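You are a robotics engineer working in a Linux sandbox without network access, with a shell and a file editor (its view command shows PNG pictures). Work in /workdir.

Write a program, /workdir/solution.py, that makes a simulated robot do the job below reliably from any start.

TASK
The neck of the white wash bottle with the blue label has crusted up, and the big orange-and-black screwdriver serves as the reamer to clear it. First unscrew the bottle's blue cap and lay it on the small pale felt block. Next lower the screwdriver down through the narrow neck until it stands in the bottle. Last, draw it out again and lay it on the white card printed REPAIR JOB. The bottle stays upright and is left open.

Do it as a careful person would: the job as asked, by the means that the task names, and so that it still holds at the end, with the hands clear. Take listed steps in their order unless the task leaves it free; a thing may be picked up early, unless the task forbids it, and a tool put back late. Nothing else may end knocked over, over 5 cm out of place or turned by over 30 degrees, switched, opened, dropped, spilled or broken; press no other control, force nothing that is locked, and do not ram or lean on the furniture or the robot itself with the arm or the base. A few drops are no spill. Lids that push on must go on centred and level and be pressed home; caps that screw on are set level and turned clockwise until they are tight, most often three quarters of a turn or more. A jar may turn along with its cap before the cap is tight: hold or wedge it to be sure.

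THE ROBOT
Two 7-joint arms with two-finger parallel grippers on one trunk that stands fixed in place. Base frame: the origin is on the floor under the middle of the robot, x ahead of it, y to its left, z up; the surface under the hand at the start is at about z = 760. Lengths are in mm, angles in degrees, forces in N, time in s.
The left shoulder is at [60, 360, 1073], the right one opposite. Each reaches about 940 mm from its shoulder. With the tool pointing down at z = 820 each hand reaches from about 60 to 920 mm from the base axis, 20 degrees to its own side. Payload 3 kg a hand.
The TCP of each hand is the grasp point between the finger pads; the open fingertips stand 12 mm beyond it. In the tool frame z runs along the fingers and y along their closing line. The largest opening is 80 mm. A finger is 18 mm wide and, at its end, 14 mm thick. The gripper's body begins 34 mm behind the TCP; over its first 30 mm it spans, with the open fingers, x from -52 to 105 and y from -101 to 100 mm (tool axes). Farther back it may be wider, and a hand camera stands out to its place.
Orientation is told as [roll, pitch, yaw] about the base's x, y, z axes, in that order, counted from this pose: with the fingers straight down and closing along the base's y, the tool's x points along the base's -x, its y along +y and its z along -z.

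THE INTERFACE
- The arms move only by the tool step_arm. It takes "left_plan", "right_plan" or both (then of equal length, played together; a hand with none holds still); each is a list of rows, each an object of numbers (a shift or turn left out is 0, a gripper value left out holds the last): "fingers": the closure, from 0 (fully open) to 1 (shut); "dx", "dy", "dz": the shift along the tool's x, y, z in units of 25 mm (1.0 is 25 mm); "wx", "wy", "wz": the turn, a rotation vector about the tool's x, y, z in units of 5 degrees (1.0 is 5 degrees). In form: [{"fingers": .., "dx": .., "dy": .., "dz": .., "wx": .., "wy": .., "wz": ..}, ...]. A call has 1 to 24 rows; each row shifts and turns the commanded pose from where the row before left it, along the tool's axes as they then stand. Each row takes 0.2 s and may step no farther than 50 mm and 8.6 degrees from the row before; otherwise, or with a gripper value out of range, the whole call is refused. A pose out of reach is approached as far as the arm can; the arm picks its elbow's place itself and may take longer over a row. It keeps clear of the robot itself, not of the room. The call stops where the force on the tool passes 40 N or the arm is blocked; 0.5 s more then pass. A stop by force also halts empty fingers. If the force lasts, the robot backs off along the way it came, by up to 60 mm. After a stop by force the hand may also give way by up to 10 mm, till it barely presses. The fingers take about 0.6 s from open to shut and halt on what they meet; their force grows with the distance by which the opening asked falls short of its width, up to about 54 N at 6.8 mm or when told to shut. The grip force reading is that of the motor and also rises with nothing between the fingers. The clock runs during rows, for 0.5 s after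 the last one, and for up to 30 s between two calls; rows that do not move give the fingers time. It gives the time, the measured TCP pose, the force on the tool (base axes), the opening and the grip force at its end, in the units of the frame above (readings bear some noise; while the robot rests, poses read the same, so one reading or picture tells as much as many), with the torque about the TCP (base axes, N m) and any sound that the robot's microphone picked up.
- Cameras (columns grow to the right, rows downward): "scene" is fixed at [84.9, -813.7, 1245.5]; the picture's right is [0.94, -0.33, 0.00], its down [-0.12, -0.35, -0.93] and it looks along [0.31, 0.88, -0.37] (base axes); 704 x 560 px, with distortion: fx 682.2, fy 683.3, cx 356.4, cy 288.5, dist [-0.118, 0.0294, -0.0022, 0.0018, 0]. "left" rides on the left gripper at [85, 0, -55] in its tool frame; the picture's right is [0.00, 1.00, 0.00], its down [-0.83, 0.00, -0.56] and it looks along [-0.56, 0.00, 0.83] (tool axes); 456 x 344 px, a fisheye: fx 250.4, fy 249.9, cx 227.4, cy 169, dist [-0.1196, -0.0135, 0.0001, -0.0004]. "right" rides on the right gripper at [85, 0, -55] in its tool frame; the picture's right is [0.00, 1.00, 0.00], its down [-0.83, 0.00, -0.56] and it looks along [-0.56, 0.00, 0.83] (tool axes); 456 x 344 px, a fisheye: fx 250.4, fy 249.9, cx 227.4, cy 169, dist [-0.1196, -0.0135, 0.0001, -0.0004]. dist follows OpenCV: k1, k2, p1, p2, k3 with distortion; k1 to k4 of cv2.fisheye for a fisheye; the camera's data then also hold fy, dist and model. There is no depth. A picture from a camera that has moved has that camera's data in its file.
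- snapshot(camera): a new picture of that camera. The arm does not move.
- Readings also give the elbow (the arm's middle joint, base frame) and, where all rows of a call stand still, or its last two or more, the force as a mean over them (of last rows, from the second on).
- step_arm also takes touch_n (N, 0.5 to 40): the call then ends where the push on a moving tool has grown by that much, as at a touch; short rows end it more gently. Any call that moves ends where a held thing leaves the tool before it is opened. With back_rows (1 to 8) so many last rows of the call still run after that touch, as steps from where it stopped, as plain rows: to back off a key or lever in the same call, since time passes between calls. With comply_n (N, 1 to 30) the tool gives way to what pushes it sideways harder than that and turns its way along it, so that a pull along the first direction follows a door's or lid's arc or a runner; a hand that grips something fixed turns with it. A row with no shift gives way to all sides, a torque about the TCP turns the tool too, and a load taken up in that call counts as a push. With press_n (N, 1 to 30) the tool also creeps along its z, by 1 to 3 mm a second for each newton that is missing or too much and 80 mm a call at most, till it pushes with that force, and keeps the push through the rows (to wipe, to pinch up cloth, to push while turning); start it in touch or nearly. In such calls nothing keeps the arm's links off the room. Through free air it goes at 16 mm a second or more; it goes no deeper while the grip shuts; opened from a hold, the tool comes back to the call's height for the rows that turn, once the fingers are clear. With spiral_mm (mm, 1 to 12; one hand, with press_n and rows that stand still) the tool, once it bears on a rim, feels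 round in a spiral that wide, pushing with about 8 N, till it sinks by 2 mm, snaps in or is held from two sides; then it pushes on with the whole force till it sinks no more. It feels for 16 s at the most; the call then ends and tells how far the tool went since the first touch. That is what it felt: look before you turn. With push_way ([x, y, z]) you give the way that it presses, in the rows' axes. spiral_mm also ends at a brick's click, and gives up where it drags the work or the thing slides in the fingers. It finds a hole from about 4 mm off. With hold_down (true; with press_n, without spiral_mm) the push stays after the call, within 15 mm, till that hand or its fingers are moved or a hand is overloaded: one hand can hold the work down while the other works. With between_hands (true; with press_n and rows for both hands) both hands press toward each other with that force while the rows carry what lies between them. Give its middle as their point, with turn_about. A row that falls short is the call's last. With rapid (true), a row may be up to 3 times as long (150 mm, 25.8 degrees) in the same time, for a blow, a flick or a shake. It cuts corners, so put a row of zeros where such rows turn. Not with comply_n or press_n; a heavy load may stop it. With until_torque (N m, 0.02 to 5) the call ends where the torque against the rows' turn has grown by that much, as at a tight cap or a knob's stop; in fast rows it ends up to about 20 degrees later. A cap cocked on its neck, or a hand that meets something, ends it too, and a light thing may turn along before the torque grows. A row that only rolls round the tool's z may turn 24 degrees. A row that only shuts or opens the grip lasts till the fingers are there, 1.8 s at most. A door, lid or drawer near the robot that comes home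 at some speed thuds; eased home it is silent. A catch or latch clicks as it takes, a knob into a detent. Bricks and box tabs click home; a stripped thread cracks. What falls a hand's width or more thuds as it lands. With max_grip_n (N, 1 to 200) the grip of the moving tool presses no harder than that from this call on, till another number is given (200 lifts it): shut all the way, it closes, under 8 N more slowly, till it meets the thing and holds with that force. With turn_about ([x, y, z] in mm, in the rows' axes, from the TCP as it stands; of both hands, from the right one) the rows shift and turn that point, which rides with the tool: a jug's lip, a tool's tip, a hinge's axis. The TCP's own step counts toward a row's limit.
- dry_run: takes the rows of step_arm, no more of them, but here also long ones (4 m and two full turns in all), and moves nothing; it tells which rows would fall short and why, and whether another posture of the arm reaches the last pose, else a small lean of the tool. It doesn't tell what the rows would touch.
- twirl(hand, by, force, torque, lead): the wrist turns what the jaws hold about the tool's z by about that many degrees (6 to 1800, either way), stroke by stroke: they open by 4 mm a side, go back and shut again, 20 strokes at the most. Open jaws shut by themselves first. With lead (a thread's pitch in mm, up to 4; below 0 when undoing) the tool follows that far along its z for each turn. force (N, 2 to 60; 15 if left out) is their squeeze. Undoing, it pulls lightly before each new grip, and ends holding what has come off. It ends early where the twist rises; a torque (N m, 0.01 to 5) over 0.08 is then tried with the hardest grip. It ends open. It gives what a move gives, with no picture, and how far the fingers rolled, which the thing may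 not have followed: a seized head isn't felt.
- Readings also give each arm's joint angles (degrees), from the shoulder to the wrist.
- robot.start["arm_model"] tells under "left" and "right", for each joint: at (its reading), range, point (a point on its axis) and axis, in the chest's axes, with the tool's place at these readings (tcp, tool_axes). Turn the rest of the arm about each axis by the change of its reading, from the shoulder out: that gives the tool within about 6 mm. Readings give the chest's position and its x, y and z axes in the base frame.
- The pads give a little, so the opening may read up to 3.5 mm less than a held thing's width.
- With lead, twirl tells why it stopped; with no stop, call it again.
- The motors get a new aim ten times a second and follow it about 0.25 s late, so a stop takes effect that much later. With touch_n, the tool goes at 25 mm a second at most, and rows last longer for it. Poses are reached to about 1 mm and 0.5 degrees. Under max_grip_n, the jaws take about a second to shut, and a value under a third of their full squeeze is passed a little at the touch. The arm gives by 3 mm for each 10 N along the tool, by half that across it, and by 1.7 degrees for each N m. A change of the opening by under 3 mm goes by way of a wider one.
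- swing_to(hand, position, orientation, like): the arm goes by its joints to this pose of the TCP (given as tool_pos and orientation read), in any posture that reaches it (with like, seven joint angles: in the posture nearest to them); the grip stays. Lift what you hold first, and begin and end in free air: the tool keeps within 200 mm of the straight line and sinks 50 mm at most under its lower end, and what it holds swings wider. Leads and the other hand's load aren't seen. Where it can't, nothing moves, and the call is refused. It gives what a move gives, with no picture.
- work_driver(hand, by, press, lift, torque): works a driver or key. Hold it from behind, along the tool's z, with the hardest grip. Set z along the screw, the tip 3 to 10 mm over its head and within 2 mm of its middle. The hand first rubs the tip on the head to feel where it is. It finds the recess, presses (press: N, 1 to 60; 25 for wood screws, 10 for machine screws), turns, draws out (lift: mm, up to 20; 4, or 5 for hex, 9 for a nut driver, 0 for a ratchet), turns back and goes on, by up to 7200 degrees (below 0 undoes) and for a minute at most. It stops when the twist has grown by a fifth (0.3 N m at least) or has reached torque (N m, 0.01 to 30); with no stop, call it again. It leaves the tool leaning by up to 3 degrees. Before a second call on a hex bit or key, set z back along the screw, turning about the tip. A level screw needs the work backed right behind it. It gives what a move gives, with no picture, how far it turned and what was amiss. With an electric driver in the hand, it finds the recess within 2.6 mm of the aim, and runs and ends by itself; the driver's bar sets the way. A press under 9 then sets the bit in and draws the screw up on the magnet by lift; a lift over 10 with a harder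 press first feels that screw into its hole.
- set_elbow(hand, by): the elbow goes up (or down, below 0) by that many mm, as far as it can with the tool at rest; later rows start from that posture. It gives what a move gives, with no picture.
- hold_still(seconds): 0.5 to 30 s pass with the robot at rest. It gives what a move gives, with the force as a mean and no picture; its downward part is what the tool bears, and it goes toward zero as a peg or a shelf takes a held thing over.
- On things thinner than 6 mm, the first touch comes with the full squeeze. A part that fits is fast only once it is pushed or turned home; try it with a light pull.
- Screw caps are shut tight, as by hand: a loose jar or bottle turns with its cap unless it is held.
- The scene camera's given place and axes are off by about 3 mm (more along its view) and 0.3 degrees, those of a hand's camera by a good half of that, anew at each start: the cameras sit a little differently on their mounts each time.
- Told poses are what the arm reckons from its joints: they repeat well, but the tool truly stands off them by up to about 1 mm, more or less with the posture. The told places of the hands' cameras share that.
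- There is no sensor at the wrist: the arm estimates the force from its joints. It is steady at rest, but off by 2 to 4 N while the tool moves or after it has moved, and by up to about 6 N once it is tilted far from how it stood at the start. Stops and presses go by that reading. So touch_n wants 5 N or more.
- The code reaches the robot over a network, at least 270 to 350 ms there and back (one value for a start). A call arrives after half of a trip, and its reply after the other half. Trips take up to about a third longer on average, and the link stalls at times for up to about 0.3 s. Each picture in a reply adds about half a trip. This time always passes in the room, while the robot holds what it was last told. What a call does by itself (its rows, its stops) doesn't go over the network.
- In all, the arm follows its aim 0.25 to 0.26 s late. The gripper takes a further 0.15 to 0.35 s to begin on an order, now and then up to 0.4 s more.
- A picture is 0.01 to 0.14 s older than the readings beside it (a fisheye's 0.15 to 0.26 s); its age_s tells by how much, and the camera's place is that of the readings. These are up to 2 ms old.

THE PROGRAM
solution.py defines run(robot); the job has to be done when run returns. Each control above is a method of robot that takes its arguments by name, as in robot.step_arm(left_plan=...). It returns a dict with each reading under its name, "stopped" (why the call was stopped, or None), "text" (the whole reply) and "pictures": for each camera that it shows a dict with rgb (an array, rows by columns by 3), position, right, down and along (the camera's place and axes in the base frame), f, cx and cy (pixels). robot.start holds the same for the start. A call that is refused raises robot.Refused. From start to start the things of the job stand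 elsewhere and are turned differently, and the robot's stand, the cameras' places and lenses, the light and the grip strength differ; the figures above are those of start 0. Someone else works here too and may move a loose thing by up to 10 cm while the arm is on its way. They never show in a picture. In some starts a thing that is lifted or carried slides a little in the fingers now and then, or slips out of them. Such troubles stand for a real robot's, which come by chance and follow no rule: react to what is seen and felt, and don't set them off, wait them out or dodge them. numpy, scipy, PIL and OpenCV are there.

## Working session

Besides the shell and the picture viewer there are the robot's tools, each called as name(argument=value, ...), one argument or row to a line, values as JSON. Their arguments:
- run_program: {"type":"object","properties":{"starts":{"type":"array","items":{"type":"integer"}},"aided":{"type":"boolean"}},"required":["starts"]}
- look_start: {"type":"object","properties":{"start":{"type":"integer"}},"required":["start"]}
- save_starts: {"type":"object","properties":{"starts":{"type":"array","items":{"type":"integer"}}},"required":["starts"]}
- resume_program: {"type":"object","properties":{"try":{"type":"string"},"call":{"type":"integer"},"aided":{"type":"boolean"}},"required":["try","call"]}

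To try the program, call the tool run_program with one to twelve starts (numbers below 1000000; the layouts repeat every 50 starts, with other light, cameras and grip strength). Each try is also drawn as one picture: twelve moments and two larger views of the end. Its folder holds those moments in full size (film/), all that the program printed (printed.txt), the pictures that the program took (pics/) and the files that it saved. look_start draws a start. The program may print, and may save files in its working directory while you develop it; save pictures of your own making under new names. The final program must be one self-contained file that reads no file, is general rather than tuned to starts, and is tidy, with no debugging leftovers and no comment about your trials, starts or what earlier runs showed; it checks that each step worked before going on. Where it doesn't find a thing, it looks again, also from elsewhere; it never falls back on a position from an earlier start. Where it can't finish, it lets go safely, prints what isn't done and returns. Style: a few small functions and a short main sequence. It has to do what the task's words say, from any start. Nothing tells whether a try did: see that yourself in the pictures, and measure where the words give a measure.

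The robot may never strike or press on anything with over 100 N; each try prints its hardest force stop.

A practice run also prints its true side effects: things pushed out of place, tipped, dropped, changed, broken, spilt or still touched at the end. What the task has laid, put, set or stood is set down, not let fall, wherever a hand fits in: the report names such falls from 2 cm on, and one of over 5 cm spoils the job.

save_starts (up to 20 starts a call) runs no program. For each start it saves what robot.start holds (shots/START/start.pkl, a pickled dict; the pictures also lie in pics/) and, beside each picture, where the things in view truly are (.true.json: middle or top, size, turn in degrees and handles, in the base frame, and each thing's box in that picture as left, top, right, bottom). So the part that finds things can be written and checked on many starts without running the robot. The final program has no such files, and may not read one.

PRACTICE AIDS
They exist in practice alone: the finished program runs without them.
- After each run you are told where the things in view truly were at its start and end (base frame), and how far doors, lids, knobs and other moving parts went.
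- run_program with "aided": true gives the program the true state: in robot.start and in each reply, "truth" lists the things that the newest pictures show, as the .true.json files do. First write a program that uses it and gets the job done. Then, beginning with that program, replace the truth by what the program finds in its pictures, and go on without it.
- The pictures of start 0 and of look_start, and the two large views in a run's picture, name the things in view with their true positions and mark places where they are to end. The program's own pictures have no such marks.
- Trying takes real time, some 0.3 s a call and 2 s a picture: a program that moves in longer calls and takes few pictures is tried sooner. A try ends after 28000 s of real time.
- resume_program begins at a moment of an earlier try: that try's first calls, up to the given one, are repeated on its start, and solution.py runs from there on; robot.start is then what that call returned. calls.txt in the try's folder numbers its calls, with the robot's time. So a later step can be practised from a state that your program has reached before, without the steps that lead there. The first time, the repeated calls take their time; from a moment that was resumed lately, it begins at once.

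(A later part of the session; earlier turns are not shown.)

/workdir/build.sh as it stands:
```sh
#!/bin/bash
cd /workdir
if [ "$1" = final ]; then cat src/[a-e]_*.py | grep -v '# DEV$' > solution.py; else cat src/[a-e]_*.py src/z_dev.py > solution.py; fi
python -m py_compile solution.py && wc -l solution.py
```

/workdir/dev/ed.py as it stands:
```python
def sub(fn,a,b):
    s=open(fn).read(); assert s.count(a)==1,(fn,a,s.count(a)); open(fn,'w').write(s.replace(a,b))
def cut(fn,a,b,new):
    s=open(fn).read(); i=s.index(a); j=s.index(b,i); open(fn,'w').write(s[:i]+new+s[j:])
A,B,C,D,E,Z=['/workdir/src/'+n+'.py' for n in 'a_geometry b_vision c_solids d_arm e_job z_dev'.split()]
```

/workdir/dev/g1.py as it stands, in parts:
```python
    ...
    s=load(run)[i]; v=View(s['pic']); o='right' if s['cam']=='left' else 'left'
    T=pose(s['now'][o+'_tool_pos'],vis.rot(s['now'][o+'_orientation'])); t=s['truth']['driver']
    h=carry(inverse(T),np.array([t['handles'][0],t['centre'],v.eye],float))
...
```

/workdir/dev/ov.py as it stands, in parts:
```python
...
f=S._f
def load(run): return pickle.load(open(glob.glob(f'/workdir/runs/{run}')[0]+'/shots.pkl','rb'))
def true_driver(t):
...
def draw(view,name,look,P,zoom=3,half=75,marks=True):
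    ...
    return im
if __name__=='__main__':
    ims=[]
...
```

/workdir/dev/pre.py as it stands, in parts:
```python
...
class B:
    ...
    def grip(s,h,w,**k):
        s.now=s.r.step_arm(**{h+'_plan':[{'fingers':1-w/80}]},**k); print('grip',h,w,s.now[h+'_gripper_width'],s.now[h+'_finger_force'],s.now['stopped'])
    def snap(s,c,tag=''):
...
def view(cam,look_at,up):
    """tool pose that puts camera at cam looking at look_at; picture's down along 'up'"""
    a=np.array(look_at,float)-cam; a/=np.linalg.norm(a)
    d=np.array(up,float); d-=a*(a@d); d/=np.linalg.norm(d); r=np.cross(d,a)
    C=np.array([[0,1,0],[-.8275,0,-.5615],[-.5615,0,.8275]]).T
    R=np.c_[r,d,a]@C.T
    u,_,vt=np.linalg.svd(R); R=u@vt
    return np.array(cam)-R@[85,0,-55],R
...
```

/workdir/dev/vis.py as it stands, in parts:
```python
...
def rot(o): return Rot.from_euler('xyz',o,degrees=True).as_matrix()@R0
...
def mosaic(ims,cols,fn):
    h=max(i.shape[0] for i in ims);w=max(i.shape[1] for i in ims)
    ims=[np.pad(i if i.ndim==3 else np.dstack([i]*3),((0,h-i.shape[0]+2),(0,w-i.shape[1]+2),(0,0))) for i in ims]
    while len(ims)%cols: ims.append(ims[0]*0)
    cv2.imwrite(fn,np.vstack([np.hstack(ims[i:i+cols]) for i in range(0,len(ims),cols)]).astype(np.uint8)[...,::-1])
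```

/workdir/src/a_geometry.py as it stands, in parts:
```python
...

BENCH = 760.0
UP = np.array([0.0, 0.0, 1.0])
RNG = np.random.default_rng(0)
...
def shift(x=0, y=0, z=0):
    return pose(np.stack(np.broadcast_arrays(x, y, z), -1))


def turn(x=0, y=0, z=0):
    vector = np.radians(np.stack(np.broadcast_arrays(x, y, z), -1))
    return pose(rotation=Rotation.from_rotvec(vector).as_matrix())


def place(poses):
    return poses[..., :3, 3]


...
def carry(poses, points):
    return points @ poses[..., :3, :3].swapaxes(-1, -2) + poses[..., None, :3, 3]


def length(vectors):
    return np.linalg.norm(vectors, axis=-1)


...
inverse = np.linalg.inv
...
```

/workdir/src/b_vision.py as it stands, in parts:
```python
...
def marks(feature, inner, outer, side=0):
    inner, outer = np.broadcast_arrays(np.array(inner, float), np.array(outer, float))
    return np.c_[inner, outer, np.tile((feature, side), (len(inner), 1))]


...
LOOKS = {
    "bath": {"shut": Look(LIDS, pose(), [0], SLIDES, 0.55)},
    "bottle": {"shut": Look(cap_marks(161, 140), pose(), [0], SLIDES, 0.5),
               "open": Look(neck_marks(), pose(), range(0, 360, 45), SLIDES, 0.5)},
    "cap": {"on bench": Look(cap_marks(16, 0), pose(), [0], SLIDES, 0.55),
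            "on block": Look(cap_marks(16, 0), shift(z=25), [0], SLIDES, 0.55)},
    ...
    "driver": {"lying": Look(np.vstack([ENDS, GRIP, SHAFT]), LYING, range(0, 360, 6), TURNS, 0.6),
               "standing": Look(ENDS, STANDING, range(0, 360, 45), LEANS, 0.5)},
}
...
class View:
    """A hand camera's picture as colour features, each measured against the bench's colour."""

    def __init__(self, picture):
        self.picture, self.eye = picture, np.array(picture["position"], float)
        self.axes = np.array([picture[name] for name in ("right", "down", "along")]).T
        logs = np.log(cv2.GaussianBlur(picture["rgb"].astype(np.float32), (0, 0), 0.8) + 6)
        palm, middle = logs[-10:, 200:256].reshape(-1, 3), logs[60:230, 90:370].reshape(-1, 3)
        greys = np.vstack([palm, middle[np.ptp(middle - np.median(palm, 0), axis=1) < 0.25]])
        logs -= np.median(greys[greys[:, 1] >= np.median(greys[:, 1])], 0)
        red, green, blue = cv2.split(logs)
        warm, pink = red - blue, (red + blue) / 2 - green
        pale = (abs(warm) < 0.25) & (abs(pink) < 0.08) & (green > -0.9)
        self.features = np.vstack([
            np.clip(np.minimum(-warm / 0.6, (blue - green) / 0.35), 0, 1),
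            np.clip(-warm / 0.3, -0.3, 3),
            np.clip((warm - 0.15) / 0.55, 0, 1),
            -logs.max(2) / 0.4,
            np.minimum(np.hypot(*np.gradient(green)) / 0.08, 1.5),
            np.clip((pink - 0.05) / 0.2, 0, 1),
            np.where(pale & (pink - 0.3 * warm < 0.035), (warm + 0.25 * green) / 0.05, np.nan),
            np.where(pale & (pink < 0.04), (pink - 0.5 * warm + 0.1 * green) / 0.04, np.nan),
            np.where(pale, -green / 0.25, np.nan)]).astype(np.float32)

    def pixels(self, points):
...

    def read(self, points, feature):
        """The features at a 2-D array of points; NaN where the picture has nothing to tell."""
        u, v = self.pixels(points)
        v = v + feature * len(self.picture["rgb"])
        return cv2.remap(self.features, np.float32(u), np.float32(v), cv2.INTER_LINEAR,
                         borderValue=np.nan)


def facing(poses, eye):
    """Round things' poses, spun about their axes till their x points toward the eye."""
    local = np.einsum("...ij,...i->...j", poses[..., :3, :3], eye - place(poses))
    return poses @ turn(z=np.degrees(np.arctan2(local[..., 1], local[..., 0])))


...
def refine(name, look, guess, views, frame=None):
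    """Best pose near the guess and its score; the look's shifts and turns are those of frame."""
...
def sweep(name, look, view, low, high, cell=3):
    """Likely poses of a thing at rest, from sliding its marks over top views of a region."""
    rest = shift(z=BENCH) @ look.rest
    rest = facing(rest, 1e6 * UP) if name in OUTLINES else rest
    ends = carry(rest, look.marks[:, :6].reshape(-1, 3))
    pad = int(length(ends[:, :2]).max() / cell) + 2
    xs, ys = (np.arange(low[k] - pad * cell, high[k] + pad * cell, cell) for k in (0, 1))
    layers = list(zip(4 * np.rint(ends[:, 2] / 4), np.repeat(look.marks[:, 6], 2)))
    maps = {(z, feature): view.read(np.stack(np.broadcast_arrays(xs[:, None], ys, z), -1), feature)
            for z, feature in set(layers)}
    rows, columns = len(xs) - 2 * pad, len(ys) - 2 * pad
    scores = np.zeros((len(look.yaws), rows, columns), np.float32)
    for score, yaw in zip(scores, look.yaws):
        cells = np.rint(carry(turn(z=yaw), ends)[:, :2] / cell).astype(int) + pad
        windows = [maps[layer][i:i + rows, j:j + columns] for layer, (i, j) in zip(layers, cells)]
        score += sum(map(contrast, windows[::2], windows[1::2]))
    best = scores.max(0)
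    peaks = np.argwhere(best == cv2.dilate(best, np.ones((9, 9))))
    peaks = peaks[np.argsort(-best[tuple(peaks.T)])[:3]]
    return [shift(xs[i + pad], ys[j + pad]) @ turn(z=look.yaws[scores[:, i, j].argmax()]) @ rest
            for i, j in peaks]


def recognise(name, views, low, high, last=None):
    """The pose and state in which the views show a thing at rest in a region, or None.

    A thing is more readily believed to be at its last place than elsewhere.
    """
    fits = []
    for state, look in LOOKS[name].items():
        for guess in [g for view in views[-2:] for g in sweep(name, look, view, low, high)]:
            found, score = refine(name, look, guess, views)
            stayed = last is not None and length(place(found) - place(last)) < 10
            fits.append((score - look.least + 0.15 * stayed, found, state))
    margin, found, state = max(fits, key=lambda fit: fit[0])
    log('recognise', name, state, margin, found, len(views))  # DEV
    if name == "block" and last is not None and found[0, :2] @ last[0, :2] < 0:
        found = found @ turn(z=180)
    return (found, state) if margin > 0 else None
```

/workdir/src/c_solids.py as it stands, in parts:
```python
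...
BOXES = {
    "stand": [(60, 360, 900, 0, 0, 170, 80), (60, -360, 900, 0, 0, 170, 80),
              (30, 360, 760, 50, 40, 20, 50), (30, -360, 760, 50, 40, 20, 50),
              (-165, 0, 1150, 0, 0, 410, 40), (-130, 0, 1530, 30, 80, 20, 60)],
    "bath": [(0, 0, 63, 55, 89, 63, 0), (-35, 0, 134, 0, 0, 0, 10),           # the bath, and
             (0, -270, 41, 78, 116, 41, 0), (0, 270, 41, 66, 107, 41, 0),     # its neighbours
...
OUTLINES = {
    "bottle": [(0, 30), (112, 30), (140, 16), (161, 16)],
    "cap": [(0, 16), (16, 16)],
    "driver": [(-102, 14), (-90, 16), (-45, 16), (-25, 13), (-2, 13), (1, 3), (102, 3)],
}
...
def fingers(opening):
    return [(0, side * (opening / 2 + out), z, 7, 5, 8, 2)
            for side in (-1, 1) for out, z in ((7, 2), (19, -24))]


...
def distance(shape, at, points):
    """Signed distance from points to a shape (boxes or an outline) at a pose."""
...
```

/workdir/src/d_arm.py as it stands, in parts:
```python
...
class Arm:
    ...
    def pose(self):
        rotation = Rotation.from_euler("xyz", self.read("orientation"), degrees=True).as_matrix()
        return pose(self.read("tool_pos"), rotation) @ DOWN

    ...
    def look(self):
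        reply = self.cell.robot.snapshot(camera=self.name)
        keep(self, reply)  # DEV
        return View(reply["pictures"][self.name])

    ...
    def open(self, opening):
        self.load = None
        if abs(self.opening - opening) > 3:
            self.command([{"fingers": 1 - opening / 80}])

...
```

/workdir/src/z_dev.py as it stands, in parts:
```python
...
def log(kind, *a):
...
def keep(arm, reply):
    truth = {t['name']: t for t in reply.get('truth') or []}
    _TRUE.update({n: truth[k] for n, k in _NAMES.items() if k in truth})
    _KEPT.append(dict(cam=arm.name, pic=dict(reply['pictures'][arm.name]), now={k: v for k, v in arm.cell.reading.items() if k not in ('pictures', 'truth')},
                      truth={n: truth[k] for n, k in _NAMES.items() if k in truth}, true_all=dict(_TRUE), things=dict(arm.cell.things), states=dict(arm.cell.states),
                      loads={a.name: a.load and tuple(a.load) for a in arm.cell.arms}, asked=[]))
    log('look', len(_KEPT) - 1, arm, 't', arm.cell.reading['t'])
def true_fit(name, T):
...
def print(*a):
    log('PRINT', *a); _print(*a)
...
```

View /workdir/dev/o.png

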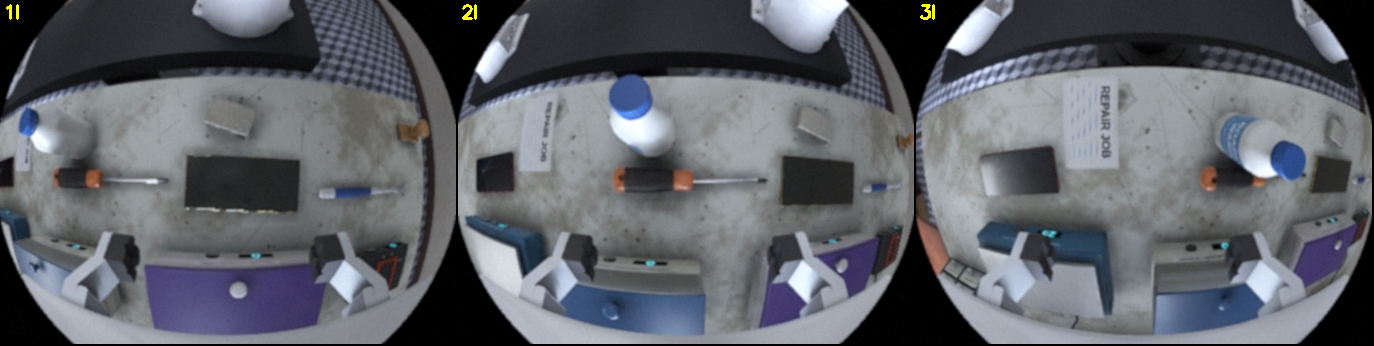

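```bash
cd /workdir && python - <<'E'
import sys; sys.path.insert(0,'dev')
from ed import *
sub(B,'''    def __init__(self, picture):
        self.picture, self.eye = picture, np.array(picture["position"], float)
''','''    def __init__(self, picture, bath):
        self.picture, self.bath, self.eye = picture, bath, np.array(picture["position"], float)
''')
sub(B,'''    def read(self, points, feature):''','''    def reaches(self, points):
        """Which points are over the bench, and neither in nor behind the things fixed on it."""
        if self.bath is None:
            return np.ones(len(points), bool)
        rays = points + np.linspace(0, 0.7, 15)[:, None, None] * (self.eye - points)
        on_bench = points[:, 0] > self.bath[0, 3] - DEPTH
        return on_bench & (distance(BOXES["bath"], self.bath, rays).min(0) > -5)

    def read(self, points, feature):''')
cut(B,'    peaks = peaks[np.argsort','def recognise','''    guesses = np.array([shift(xs[i + pad], ys[j + pad]) @ turn(z=look.yaws[scores[:, i, j].argmax()])
                        for i, j in peaks[np.argsort(-best[tuple(peaks.T)])[:30]]]) @ rest
    return guesses[view.reaches(place(guesses) + 8 * UP)][:3]


''')
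sub(B,'    fits = []\n','    fits = [(0, None, None)]\n')
sub(B,'''    if name == "block" and last is not None and found[0, :2] @ last[0, :2] < 0:''','''    if name == "block" and margin and last is not None and found[0, :2] @ last[0, :2] < 0:''')
sub(B,'''    log('recognise', name, state, margin, found, len(views))  # DEV''','''    log('recognise', name, *max(fits[1:] or fits, key=lambda fit: fit[0]), len(views))  # DEV''')
sub(A,'BENCH = 760.0\n','BENCH = 760.0  # height of the bench\nDEPTH = 313.0  # from its front edge to the middle of the ultrasonic bath\n')
sub(D,'View(reply["pictures"][self.name])','View(reply["pictures"][self.name], self.cell.things.get("bath"))')
E
./build.sh
cat > dev/ev.py <<'E'
from ov import *
from multiprocessing import Pool
def cases(name,pats):
    out=[]
    for pat in pats:
        for d in sorted(glob.glob(f'/workdir/runs/{pat}')):
            try: sh=pickle.load(open(d+'/shots.pkl','rb'))
            except Exception: continue
            for i,s in enumerate(sh):
                for kind,n,fit in s.get('asked',[]):
                    if n==name and kind in('confirm','search') and s.get('truth') and name in s['true_all']:
                        T=s['true_all']; at,state=S.true_fit(name,T); bath=s['things'].get('bath')
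                        c=dict(run=d.split('/')[-1].replace('start',''),i=i,kind=kind,pic=s['pic'],at=at,state=state,bath=bath,name=name)
                        v=View(s['pic'],bath); L=LOOKS[name][state]
                        W=carry(facing(at,v.eye) if name in OUTLINES else at,L.marks[:,:3]); u,w=v.pixels(W); ok=u>0
                        rays=W+np.linspace(0.02,1,40)[:,None,None]*(v.eye-W)
                        if name not in('bottle','bath') and 'bottle' in T and state!='standing': ok&=distance(OUTLINES['bottle'],S.true_fit('bottle',T)[0],rays).min(0)>0
                        if name!='bath' and bath is not None: ok&=distance(BOXES['bath'][:5],bath,rays).min(0)>0
                        tool=pose(s['now'][s['cam']+'_tool_pos'],vis.rot(s['now'][s['cam']+'_orientation']))
                        near=v.eye+np.linspace(20,200,40)[:,None,None]*(W-v.eye)/length(W-v.eye)[:,None]
                        ok&=distance(fingers(s['now'][s['cam']+'_gripper_width']),tool,near).min(0)>0
                        ld=s['loads'][s['cam']]
                        if ld and kind=='search': ok&=distance(OUTLINES[ld[0]],tool@ld[1],near).min(0)>0
                        c['vis']=ok.mean(); c['off']=np.degrees(np.arccos((W.mean(0)-v.eye)@v.axes[:,2]/length(W.mean(0)-v.eye))); c['far']=length(W.mean(0)-v.eye)
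                        c['standing']='driver' in T and T['driver']['centre'][2]>880 and T['driver']['centre'][2]<925
                        out.append(c)
    return out
def region(c):
    if c['kind']=='confirm': return place(c['at'])-130,place(c['at'])+130
    if c['bath'] is None: return (380,-250),(1050,450)
    b=place(c['bath']); return b-(330,620,0),b+(240,620,0)
def judge(c):
    name,at,state=c['name'],c['at'],c['state']; v=S.View(c['pic'],c['bath'])
    tr,fa=(-1,at),(-1,at,state)
    for st,look in LOOKS[name].items():
        for g in sweep(name,look,v,*region(c)):
            P,sc=refine(name,look,g,[v]); d=length(place(P)-place(at)); good=d<10 and st==state
            if good and name in('card','driver','block'): k=2 if name=='driver' else 0; good=abs((inverse(P)@at)[k,k])>0.96
            if good: tr=max(tr,(sc,P),key=lambda r:r[0])
            elif d>(35 if name in('block','card') else 15) or st!=state: fa=max(fa,(sc,P,st),key=lambda r:r[0])
    loc=max([refine(name,LOOKS[name][state],at@turn(z=a),[v]) for a in ((0,180) if name=='card' else (0,))],key=lambda r:r[1])
    return dict(true=tr,false=fa,loc=loc)
def evaluate(C):
    with Pool(2) as p: return [{**c,**r} for c,r in zip(C,p.map(judge,C))]
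def report(R,tag=''):
    name=R[0]['name']
    for kind in('confirm','search'):
      for st in LOOKS[name]:
        Q=[r for r in R if r['kind']==kind and r['state']==st]
        if not Q: continue
        V=[r for r in Q if r['vis']>0.9 and (kind=='confirm' or r['off']<42)] or Q
        print(tag,kind,st,'n',len(Q),len(V),'true',np.round(np.percentile([r['loc'][1] for r in V],[0,5,25,50]),2),'false',np.round(np.percentile([r['false'][0] for r in Q],[50,90,97,100]),2),
          'missed',sum(r['true'][0]<r['loc'][1]-0.08 for r in V),'beaten',sum(r['false'][0]>r['loc'][1] for r in V),'err',np.round(np.percentile([length(place(r['loc'][0])-place(r['at'])) for r in V],[50,90,100]),1),flush=True)
def show(R,nc=4,ns=4,nf=4):
    name=R[0]['name']; V=[r for r in R if r['vis']>0.9]
    W=sorted([r for r in V if r['kind']=='confirm'],key=lambda r:r['loc'][1])[:nc]+sorted([r for r in V if r['kind']=='search' and r['off']<42],key=lambda r:r['loc'][1])[:ns]
    half=dict(block=70,card=110,driver=110,bottle=45,cap=45,bath=170)[name]; z=130/half
    ims=[draw(S.View(r['pic'],None),name,LOOKS[name][r['state']],r['loc'][0],z,half) for r in W]
    F=sorted(R,key=lambda r:-r['false'][0])[:nf]
    ims+=[draw(S.View(r['pic'],None),name,LOOKS[name][r['false'][2]],r['false'][1],z,half) for r in F]
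    for im,r in zip(ims,W+F): cv2.putText(im,f"{r['run']}:{r['i']}",(60,15),0,.45,(255,255,0))
    vis.mosaic(ims,4,'/workdir/dev/o.png')
if __name__=='__main__':
  for name in sys.argv[1].split(','):
    R=evaluate(cases(name,sys.argv[2:])); report(R,name); show(R)
E
cd dev; time python ev.py bath,bottle,cap,driver,card,block '01[1-3]_*'
```

```text
1195 solution.py
bath search shut n 18 18 true [0.72 0.76 0.79 0.81] false [0.43 0.46 0.47 0.48] missed 0 beaten 0 err [1.5 3.9 4.6]
bottle confirm shut n 54 54 true [0.53 0.66 0.77 0.9 ] false [0.42 0.53 0.6  0.65] missed 0 beaten 1 err [2.  3.4 4.9]
bottle confirm open n 63 63 true [0.33 0.64 0.89 0.93] false [0.35 0.53 0.54 0.56] missed 1 beaten 3 err [1.8 3.  4. ]
bottle search shut n 51 23 true [0.64 0.65 0.78 0.83] false [0.42 0.52 0.53 0.59] missed 0 beaten 0 err [1.8 2.7 2.8]
cap confirm on block n 17 17 true [0.66 0.81 0.9  0.93] false [0.57 0.65 0.67 0.7 ] missed 0 beaten 0 err [2.2 3.  3.8]
driver confirm lying n 51 43 true [0.62 0.64 0.72 0.77] false [0.39 0.46 0.51 0.57] missed 0 beaten 0 err [2.2 4.6 5.3]
driver confirm standing n 48 48 true [0.58 0.59 0.64 0.68] false [0.34 0.39 0.42 0.42] missed 3 beaten 0 err [ 2.5  5.9 12. ]
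driver search lying n 52 49 true [0.58 0.61 0.68 0.72] false [0.4  0.47 0.56 0.63] missed 0 beaten 0 err [2.2 4.9 6.7]
card confirm lying n 45 45 true [0.26 0.32 0.52 0.6 ] false [0.43 0.51 0.53 0.55] missed 4 beaten 4 err [1.8 3.  3.7]
card search lying n 51 25 true [0.77 0.81 0.84 0.87] false [0.49 0.54 0.56 0.57] missed 0 beaten 0 err [1.4 3.7 5.7]
block confirm lying n 40 40 true [0.   0.51 0.67 0.8 ] false [0.43 0.5  0.54 0.55] missed 1 beaten 1 err [ 3.7  5.3 12.1]
block search lying n 51 38 true [0.53 0.57 0.64 0.78] false [0.48 0.52 0.55 0.57] missed 1 beaten 0 err [ 3.   5.4 10.3]/workdir/dev/ev.py:24: RuntimeWarning: invalid value encountered in arccos
  c['vis']=ok.mean(); c['off']=np.degrees(np.arccos((W.mean(0)-v.eye)@v.axes[:,2]/length(W.mean(0)-v.eye))); c['far']=length(W.mean(0)-v.eye)

real	2m11.824s
user	4m1.317s
sys	0m1.555s
```

```bash
cd /workdir && cat build.sh && wc -l src/* && cat src/a_geometry.py src/b_vision.py
```

```text
#!/bin/bash
cd /workdir
if [ "$1" = final ]; then cat src/[a-e]_*.py | grep -v '# DEV$' > solution.py; else cat src/[a-e]_*.py src/z_dev.py > solution.py; fi
python -m py_compile solution.py && wc -l solution.py
   61 src/a_geometry.py
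  212 src/b_vision.py
  119 src/c_solids.py
  355 src/d_arm.py
  378 src/e_job.py
   70 src/z_dev.py
 1195 total
"""Unscrew the wash bottle's cap, ream the neck with the screwdriver and lay both aside.

Lengths are in mm, angles in degrees and forces in N. A pose is a 4 x 4 matrix in the base
frame; most functions also take stacks of poses. Round things have their axis along their z.
"""
from collections import namedtuple
from itertools import islice, product

import cv2
import numpy as np
from scipy.spatial.transform import Rotation

BENCH = 760.0  # height of the bench
DEPTH = 313.0  # from its front edge to the middle of the ultrasonic bath
UP = np.array([0.0, 0.0, 1.0])
RNG = np.random.default_rng(0)


# ---------------------------------------------------------------- poses

def pose(position=(0, 0, 0), rotation=np.eye(3)):
    out = np.zeros(np.broadcast_shapes(np.shape(position)[:-1], np.shape(rotation)[:-2]) + (4, 4))
    out[..., :3, :3], out[..., :3, 3], out[..., 3, 3] = rotation, position, 1
    return out


def shift(x=0, y=0, z=0):
    return pose(np.stack(np.broadcast_arrays(x, y, z), -1))


def turn(x=0, y=0, z=0):
    vector = np.radians(np.stack(np.broadcast_arrays(x, y, z), -1))
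    return pose(rotation=Rotation.from_rotvec(vector).as_matrix())


def place(poses):
    return poses[..., :3, 3]


def axis(poses):
    return poses[..., :3, 2]


def carry(poses, points):
    return points @ poses[..., :3, :3].swapaxes(-1, -2) + poses[..., None, :3, 3]


def length(vectors):
    return np.linalg.norm(vectors, axis=-1)


def rotation_vector(poses):
    return Rotation.from_matrix(poses[..., :3, :3]).as_rotvec(degrees=True)


def combinations(*choices):
    return np.array(list(product(*choices)), float).T


inverse = np.linalg.inv
DOWN = turn(y=180)


# ---------------------------------------------------------------- what things look like

BLUE, BLUISH, ORANGE, DARK, EDGE, PURPLE, FELT, PAPER, PRINT = range(9)

# A look is a set of marks. A mark is an inner and an outer point, a feature that must drop from
# one to the other, and from where that shows: outside it only (1), inside only (-1), anywhere (0).
Look = namedtuple("Look", "marks rest yaws spread least")


def marks(feature, inner, outer, side=0):
    inner, outer = np.broadcast_arrays(np.array(inner, float), np.array(outer, float))
    return np.c_[inner, outer, np.tile((feature, side), (len(inner), 1))]


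def edge(feature, points, outward, gaps=(1.5, 4), side=0):
    steps = [gap * np.array(outward) for gap in gaps]
    return np.vstack([marks(feature, points - step, points + step, side) for step in steps])


def line(feature, points, across):
    return np.vstack([marks(feature, points, np.add(points, side * np.array(across)))
                      for side in (-1, 1)])


def rectangle(feature, x, y, z, gaps, middle=(0, 0), side=0):
    sides = [(np.c_[[s * x] * 6, np.linspace(-y, y, 8)[1:-1]], (s, 0, 0)) for s in (-1, 1)]
    sides += [(np.c_[np.linspace(-x, x, 8)[1:-1], [s * y] * 6], (0, s, 0)) for s in (-1, 1)]
    return np.vstack([edge(feature, np.c_[p + middle, [z] * 6], n, gaps, side) for p, n in sides])


def arc(start, end, count):
    angles = np.radians(np.linspace(start, end, count))
    return np.c_[np.cos(angles), np.sin(angles), 0 * angles]


def cap_marks(top, foot):
    far, near = arc(90, 270, 11), arc(-80, 80, 9)
    return np.vstack([edge(BLUE, 16 * far + top * UP, far), edge(BLUE, 16 * near + foot * UP, near)])


def neck_marks():
    near, rim = arc(-90, 90, 11), arc(-100, 100, 7)
    collar = 15 * near + 141.5 * UP
    return np.vstack([marks(BLUISH, collar, collar + 3 * near - 5 * UP),
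                      marks(BLUISH, collar, collar - 4 * near + 5 * UP),
                      marks(DARK, 8 * rim + 158 * UP, 12.5 * rim + 157 * UP)])


def flanks(*stations):
    return np.vstack([edge(feature, np.array([(0, s * radius, z)]), (0, s, 0))
                      for feature, z, radius in stations for s in (-1, 1)])


ENDS = np.vstack([flanks((ORANGE, -94, 14.5), (ORANGE, -89, 15.5), (ORANGE, -20, 12.7),
                         (ORANGE, -13, 12.7), (ORANGE, -6, 12.3)),
                  edge(ORANGE, 12.7 * arc(-45, 45, 4) - 25 * UP, -UP),
                  edge(ORANGE, 16 * arc(-50, 50, 4) - 85 * UP, UP)])
GRIP = flanks((DARK, -75, 16), (DARK, -55, 16), (DARK, -35, 14.5))
SHAFT = np.vstack([marks(EDGE, [(0, 2.5 * s, z)], [(0, 7 * s, z)])
                   for z in range(10, 100, 8) for s in (-1, 1)])
LIDS = np.vstack([rectangle(BLUE, 52, 88, 126, (3, 8)),
                  rectangle(PURPLE, 62, 103, 81, (3, 8), (-3, 270))])
BLOCK = rectangle(FELT, 30, 20, 25, (2, 4))
CARD = np.vstack([rectangle(PAPER, 63.5, 38, 2, (2, 5)),
                  line(PRINT, [(x, 24, 2) for x in range(-45, 46, 6)], (0, 10, 0))])
LYING, STANDING = shift(z=13) @ turn(y=93), shift(z=157) @ DOWN
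SLIDES, TURNS, LEANS = (4, 4, 0, 0, 0, 0), (4, 4, 0, 0, 0, 4), (4, 4, 0, 7, 7, 0)
LOOKS = {
    "bath": {"shut": Look(LIDS, pose(), [0], SLIDES, 0.55)},
    "bottle": {"shut": Look(cap_marks(161, 140), pose(), [0], SLIDES, 0.5),
               "open": Look(neck_marks(), pose(), range(0, 360, 45), SLIDES, 0.5)},
    "cap": {"on bench": Look(cap_marks(16, 0), pose(), [0], SLIDES, 0.55),
            "on block": Look(cap_marks(16, 0), shift(z=25), [0], SLIDES, 0.55)},
    "block": {"lying": Look(BLOCK, pose(), range(0, 180, 10), TURNS, 0.5)},
    "card": {"lying": Look(CARD, pose(), range(0, 360, 5), TURNS, 0.6)},
    "driver": {"lying": Look(np.vstack([ENDS, GRIP, SHAFT]), LYING, range(0, 360, 6), TURNS, 0.6),
               "standing": Look(ENDS, STANDING, range(0, 360, 45), LEANS, 0.5)},
}


# ---------------------------------------------------------------- finding things in pictures

class View:
    """A hand camera's picture as colour features, each measured against the bench's colour."""

    def __init__(self, picture, bath):
        self.picture, self.bath, self.eye = picture, bath, np.array(picture["position"], float)
        self.axes = np.array([picture[name] for name in ("right", "down", "along")]).T
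        logs = np.log(cv2.GaussianBlur(picture["rgb"].astype(np.float32), (0, 0), 0.8) + 6)
        palm, middle = logs[-10:, 200:256].reshape(-1, 3), logs[60:230, 90:370].reshape(-1, 3)
        greys = np.vstack([palm, middle[np.ptp(middle - np.median(palm, 0), axis=1) < 0.25]])
        logs -= np.median(greys[greys[:, 1] >= np.median(greys[:, 1])], 0)
        red, green, blue = cv2.split(logs)
        warm, pink = red - blue, (red + blue) / 2 - green
        pale = (abs(warm) < 0.25) & (abs(pink) < 0.08) & (green > -0.9)
        self.features = np.vstack([
            np.clip(np.minimum(-warm / 0.6, (blue - green) / 0.35), 0, 1),
            np.clip(-warm / 0.3, -0.3, 3),
            np.clip((warm - 0.15) / 0.55, 0, 1),
            -logs.max(2) / 0.4,
            np.minimum(np.hypot(*np.gradient(green)) / 0.08, 1.5),
            np.clip((pink - 0.05) / 0.2, 0, 1),
            np.where(pale & (pink - 0.3 * warm < 0.035), (warm + 0.25 * green) / 0.05, np.nan),
            np.where(pale & (pink < 0.04), (pink - 0.5 * warm + 0.1 * green) / 0.04, np.nan),
            np.where(pale, -green / 0.25, np.nan)]).astype(np.float32)

    def pixels(self, points):
        picture = self.picture
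        local = ((points - self.eye) @ self.axes).astype(np.float32)
        off_axis = np.hypot(local[..., 0], local[..., 1]) + 1e-6
        angle = np.arctan2(off_axis, local[..., 2])
        scale = angle * np.polyval([*picture["dist"][::-1], 1], angle ** 2) / off_axis
        u = local[..., 0] * scale * picture["f"] + picture["cx"] - 0.5
        v = local[..., 1] * scale * picture["fy"] + picture["cy"] - 0.5
        inside = (angle < 1.0) & (v > 0) & (v < 0.88 * len(picture["rgb"]))
        return np.where(inside, u, -9), v

    def reaches(self, points):
        """Which points are over the bench, and neither in nor behind the things fixed on it."""
        if self.bath is None:
            return np.ones(len(points), bool)
        rays = points + np.linspace(0, 0.7, 15)[:, None, None] * (self.eye - points)
        on_bench = points[:, 0] > self.bath[0, 3] - DEPTH
        return on_bench & (distance(BOXES["bath"], self.bath, rays).min(0) > -5)

    def read(self, points, feature):
        """The features at a 2-D array of points; NaN where the picture has nothing to tell."""
        u, v = self.pixels(points)
        v = v + feature * len(self.picture["rgb"])
        return cv2.remap(self.features, np.float32(u), np.float32(v), cv2.INTER_LINEAR,
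                         borderValue=np.nan)


def facing(poses, eye):
    """Round things' poses, spun about their axes till their x points toward the eye."""
    local = np.einsum("...ij,...i->...j", poses[..., :3, :3], eye - place(poses))
    return poses @ turn(z=np.degrees(np.arctan2(local[..., 1], local[..., 0])))


def contrast(inner, outer):
    return np.nan_to_num(np.clip(inner - outer, -0.5, 1))


def agreement(name, look, poses, views):
    """How well each pose explains the two views that show the thing best, from 0 to 1."""
    scores = []
    for view in views:
        seen = facing(poses, view.eye) if name in OUTLINES else poses
        inner, outer = carry(seen, look.marks[:, :3]), carry(seen, look.marks[:, 3:6])
        shows = look.marks[:, 7] * np.sum((outer - inner) * (view.eye - inner), -1) >= 0
        drops = contrast(view.read(inner, look.marks[:, 6]), view.read(outer, look.marks[:, 6]))
        scores.append(np.average(drops, 1, shows))
    return np.sort(scores, 0)[-2:].mean(0)


def refine(name, look, guess, views, frame=None):
    """Best pose near the guess and its score; the look's shifts and turns are those of frame."""
    frame = pose(place(guess)) if frame is None else frame

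    def moved(steps):
        return frame @ pose(steps[:, :3]) @ turn(*steps[:, 3:].T) @ inverse(frame) @ guess

    mean, spread = np.zeros(6), np.diag(np.square(look.spread))
    for count in (1000, 400) + (200,) * 5:
        steps = RNG.multivariate_normal(mean, spread, count)
        best = steps[np.argsort(-agreement(name, look, moved(steps), views))[:25]]
        mean, spread = best.mean(0), 2 * np.cov(best.T)
    found = moved(mean[None])
    return found[0], agreement(name, look, found, views)[0]


def sweep(name, look, view, low, high, cell=3):
    """Likely poses of a thing at rest, from sliding its marks over top views of a region."""
    rest = shift(z=BENCH) @ look.rest
    rest = facing(rest, 1e6 * UP) if name in OUTLINES else rest
    ends = carry(rest, look.marks[:, :6].reshape(-1, 3))
    pad = int(length(ends[:, :2]).max() / cell) + 2
    xs, ys = (np.arange(low[k] - pad * cell, high[k] + pad * cell, cell) for k in (0, 1))
    layers = list(zip(4 * np.rint(ends[:, 2] / 4), np.repeat(look.marks[:, 6], 2)))
    maps = {(z, feature): view.read(np.stack(np.broadcast_arrays(xs[:, None], ys, z), -1), feature)
            for z, feature in set(layers)}
    rows, columns = len(xs) - 2 * pad, len(ys) - 2 * pad
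    scores = np.zeros((len(look.yaws), rows, columns), np.float32)
    for score, yaw in zip(scores, look.yaws):
        cells = np.rint(carry(turn(z=yaw), ends)[:, :2] / cell).astype(int) + pad
        windows = [maps[layer][i:i + rows, j:j + columns] for layer, (i, j) in zip(layers, cells)]
        score += sum(map(contrast, windows[::2], windows[1::2]))
    best = scores.max(0)
    peaks = np.argwhere(best == cv2.dilate(best, np.ones((9, 9))))
    guesses = np.array([shift(xs[i + pad], ys[j + pad]) @ turn(z=look.yaws[scores[:, i, j].argmax()])
                        for i, j in peaks[np.argsort(-best[tuple(peaks.T)])[:30]]]) @ rest
    return guesses[view.reaches(place(guesses) + 8 * UP)][:3]


def recognise(name, views, low, high, last=None):
    """The pose and state in which the views show a thing at rest in a region, or None.

    A thing is more readily believed to be at its last place than elsewhere.
    """
    fits = [(0, None, None)]
    for state, look in LOOKS[name].items():
        for guess in [g for view in views[-2:] for g in sweep(name, look, view, low, high)]:
            found, score = refine(name, look, guess, views)
            stayed = last is not None and length(place(found) - place(last)) < 10
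            fits.append((score - look.least + 0.15 * stayed, found, state))
    margin, found, state = max(fits, key=lambda fit: fit[0])
    log('recognise', name, *max(fits[1:] or fits, key=lambda fit: fit[0]), len(views))  # DEV
    if name == "block" and margin and last is not None and found[0, :2] @ last[0, :2] < 0:
        found = found @ turn(z=180)
    return (found, state) if margin > 0 else None
```

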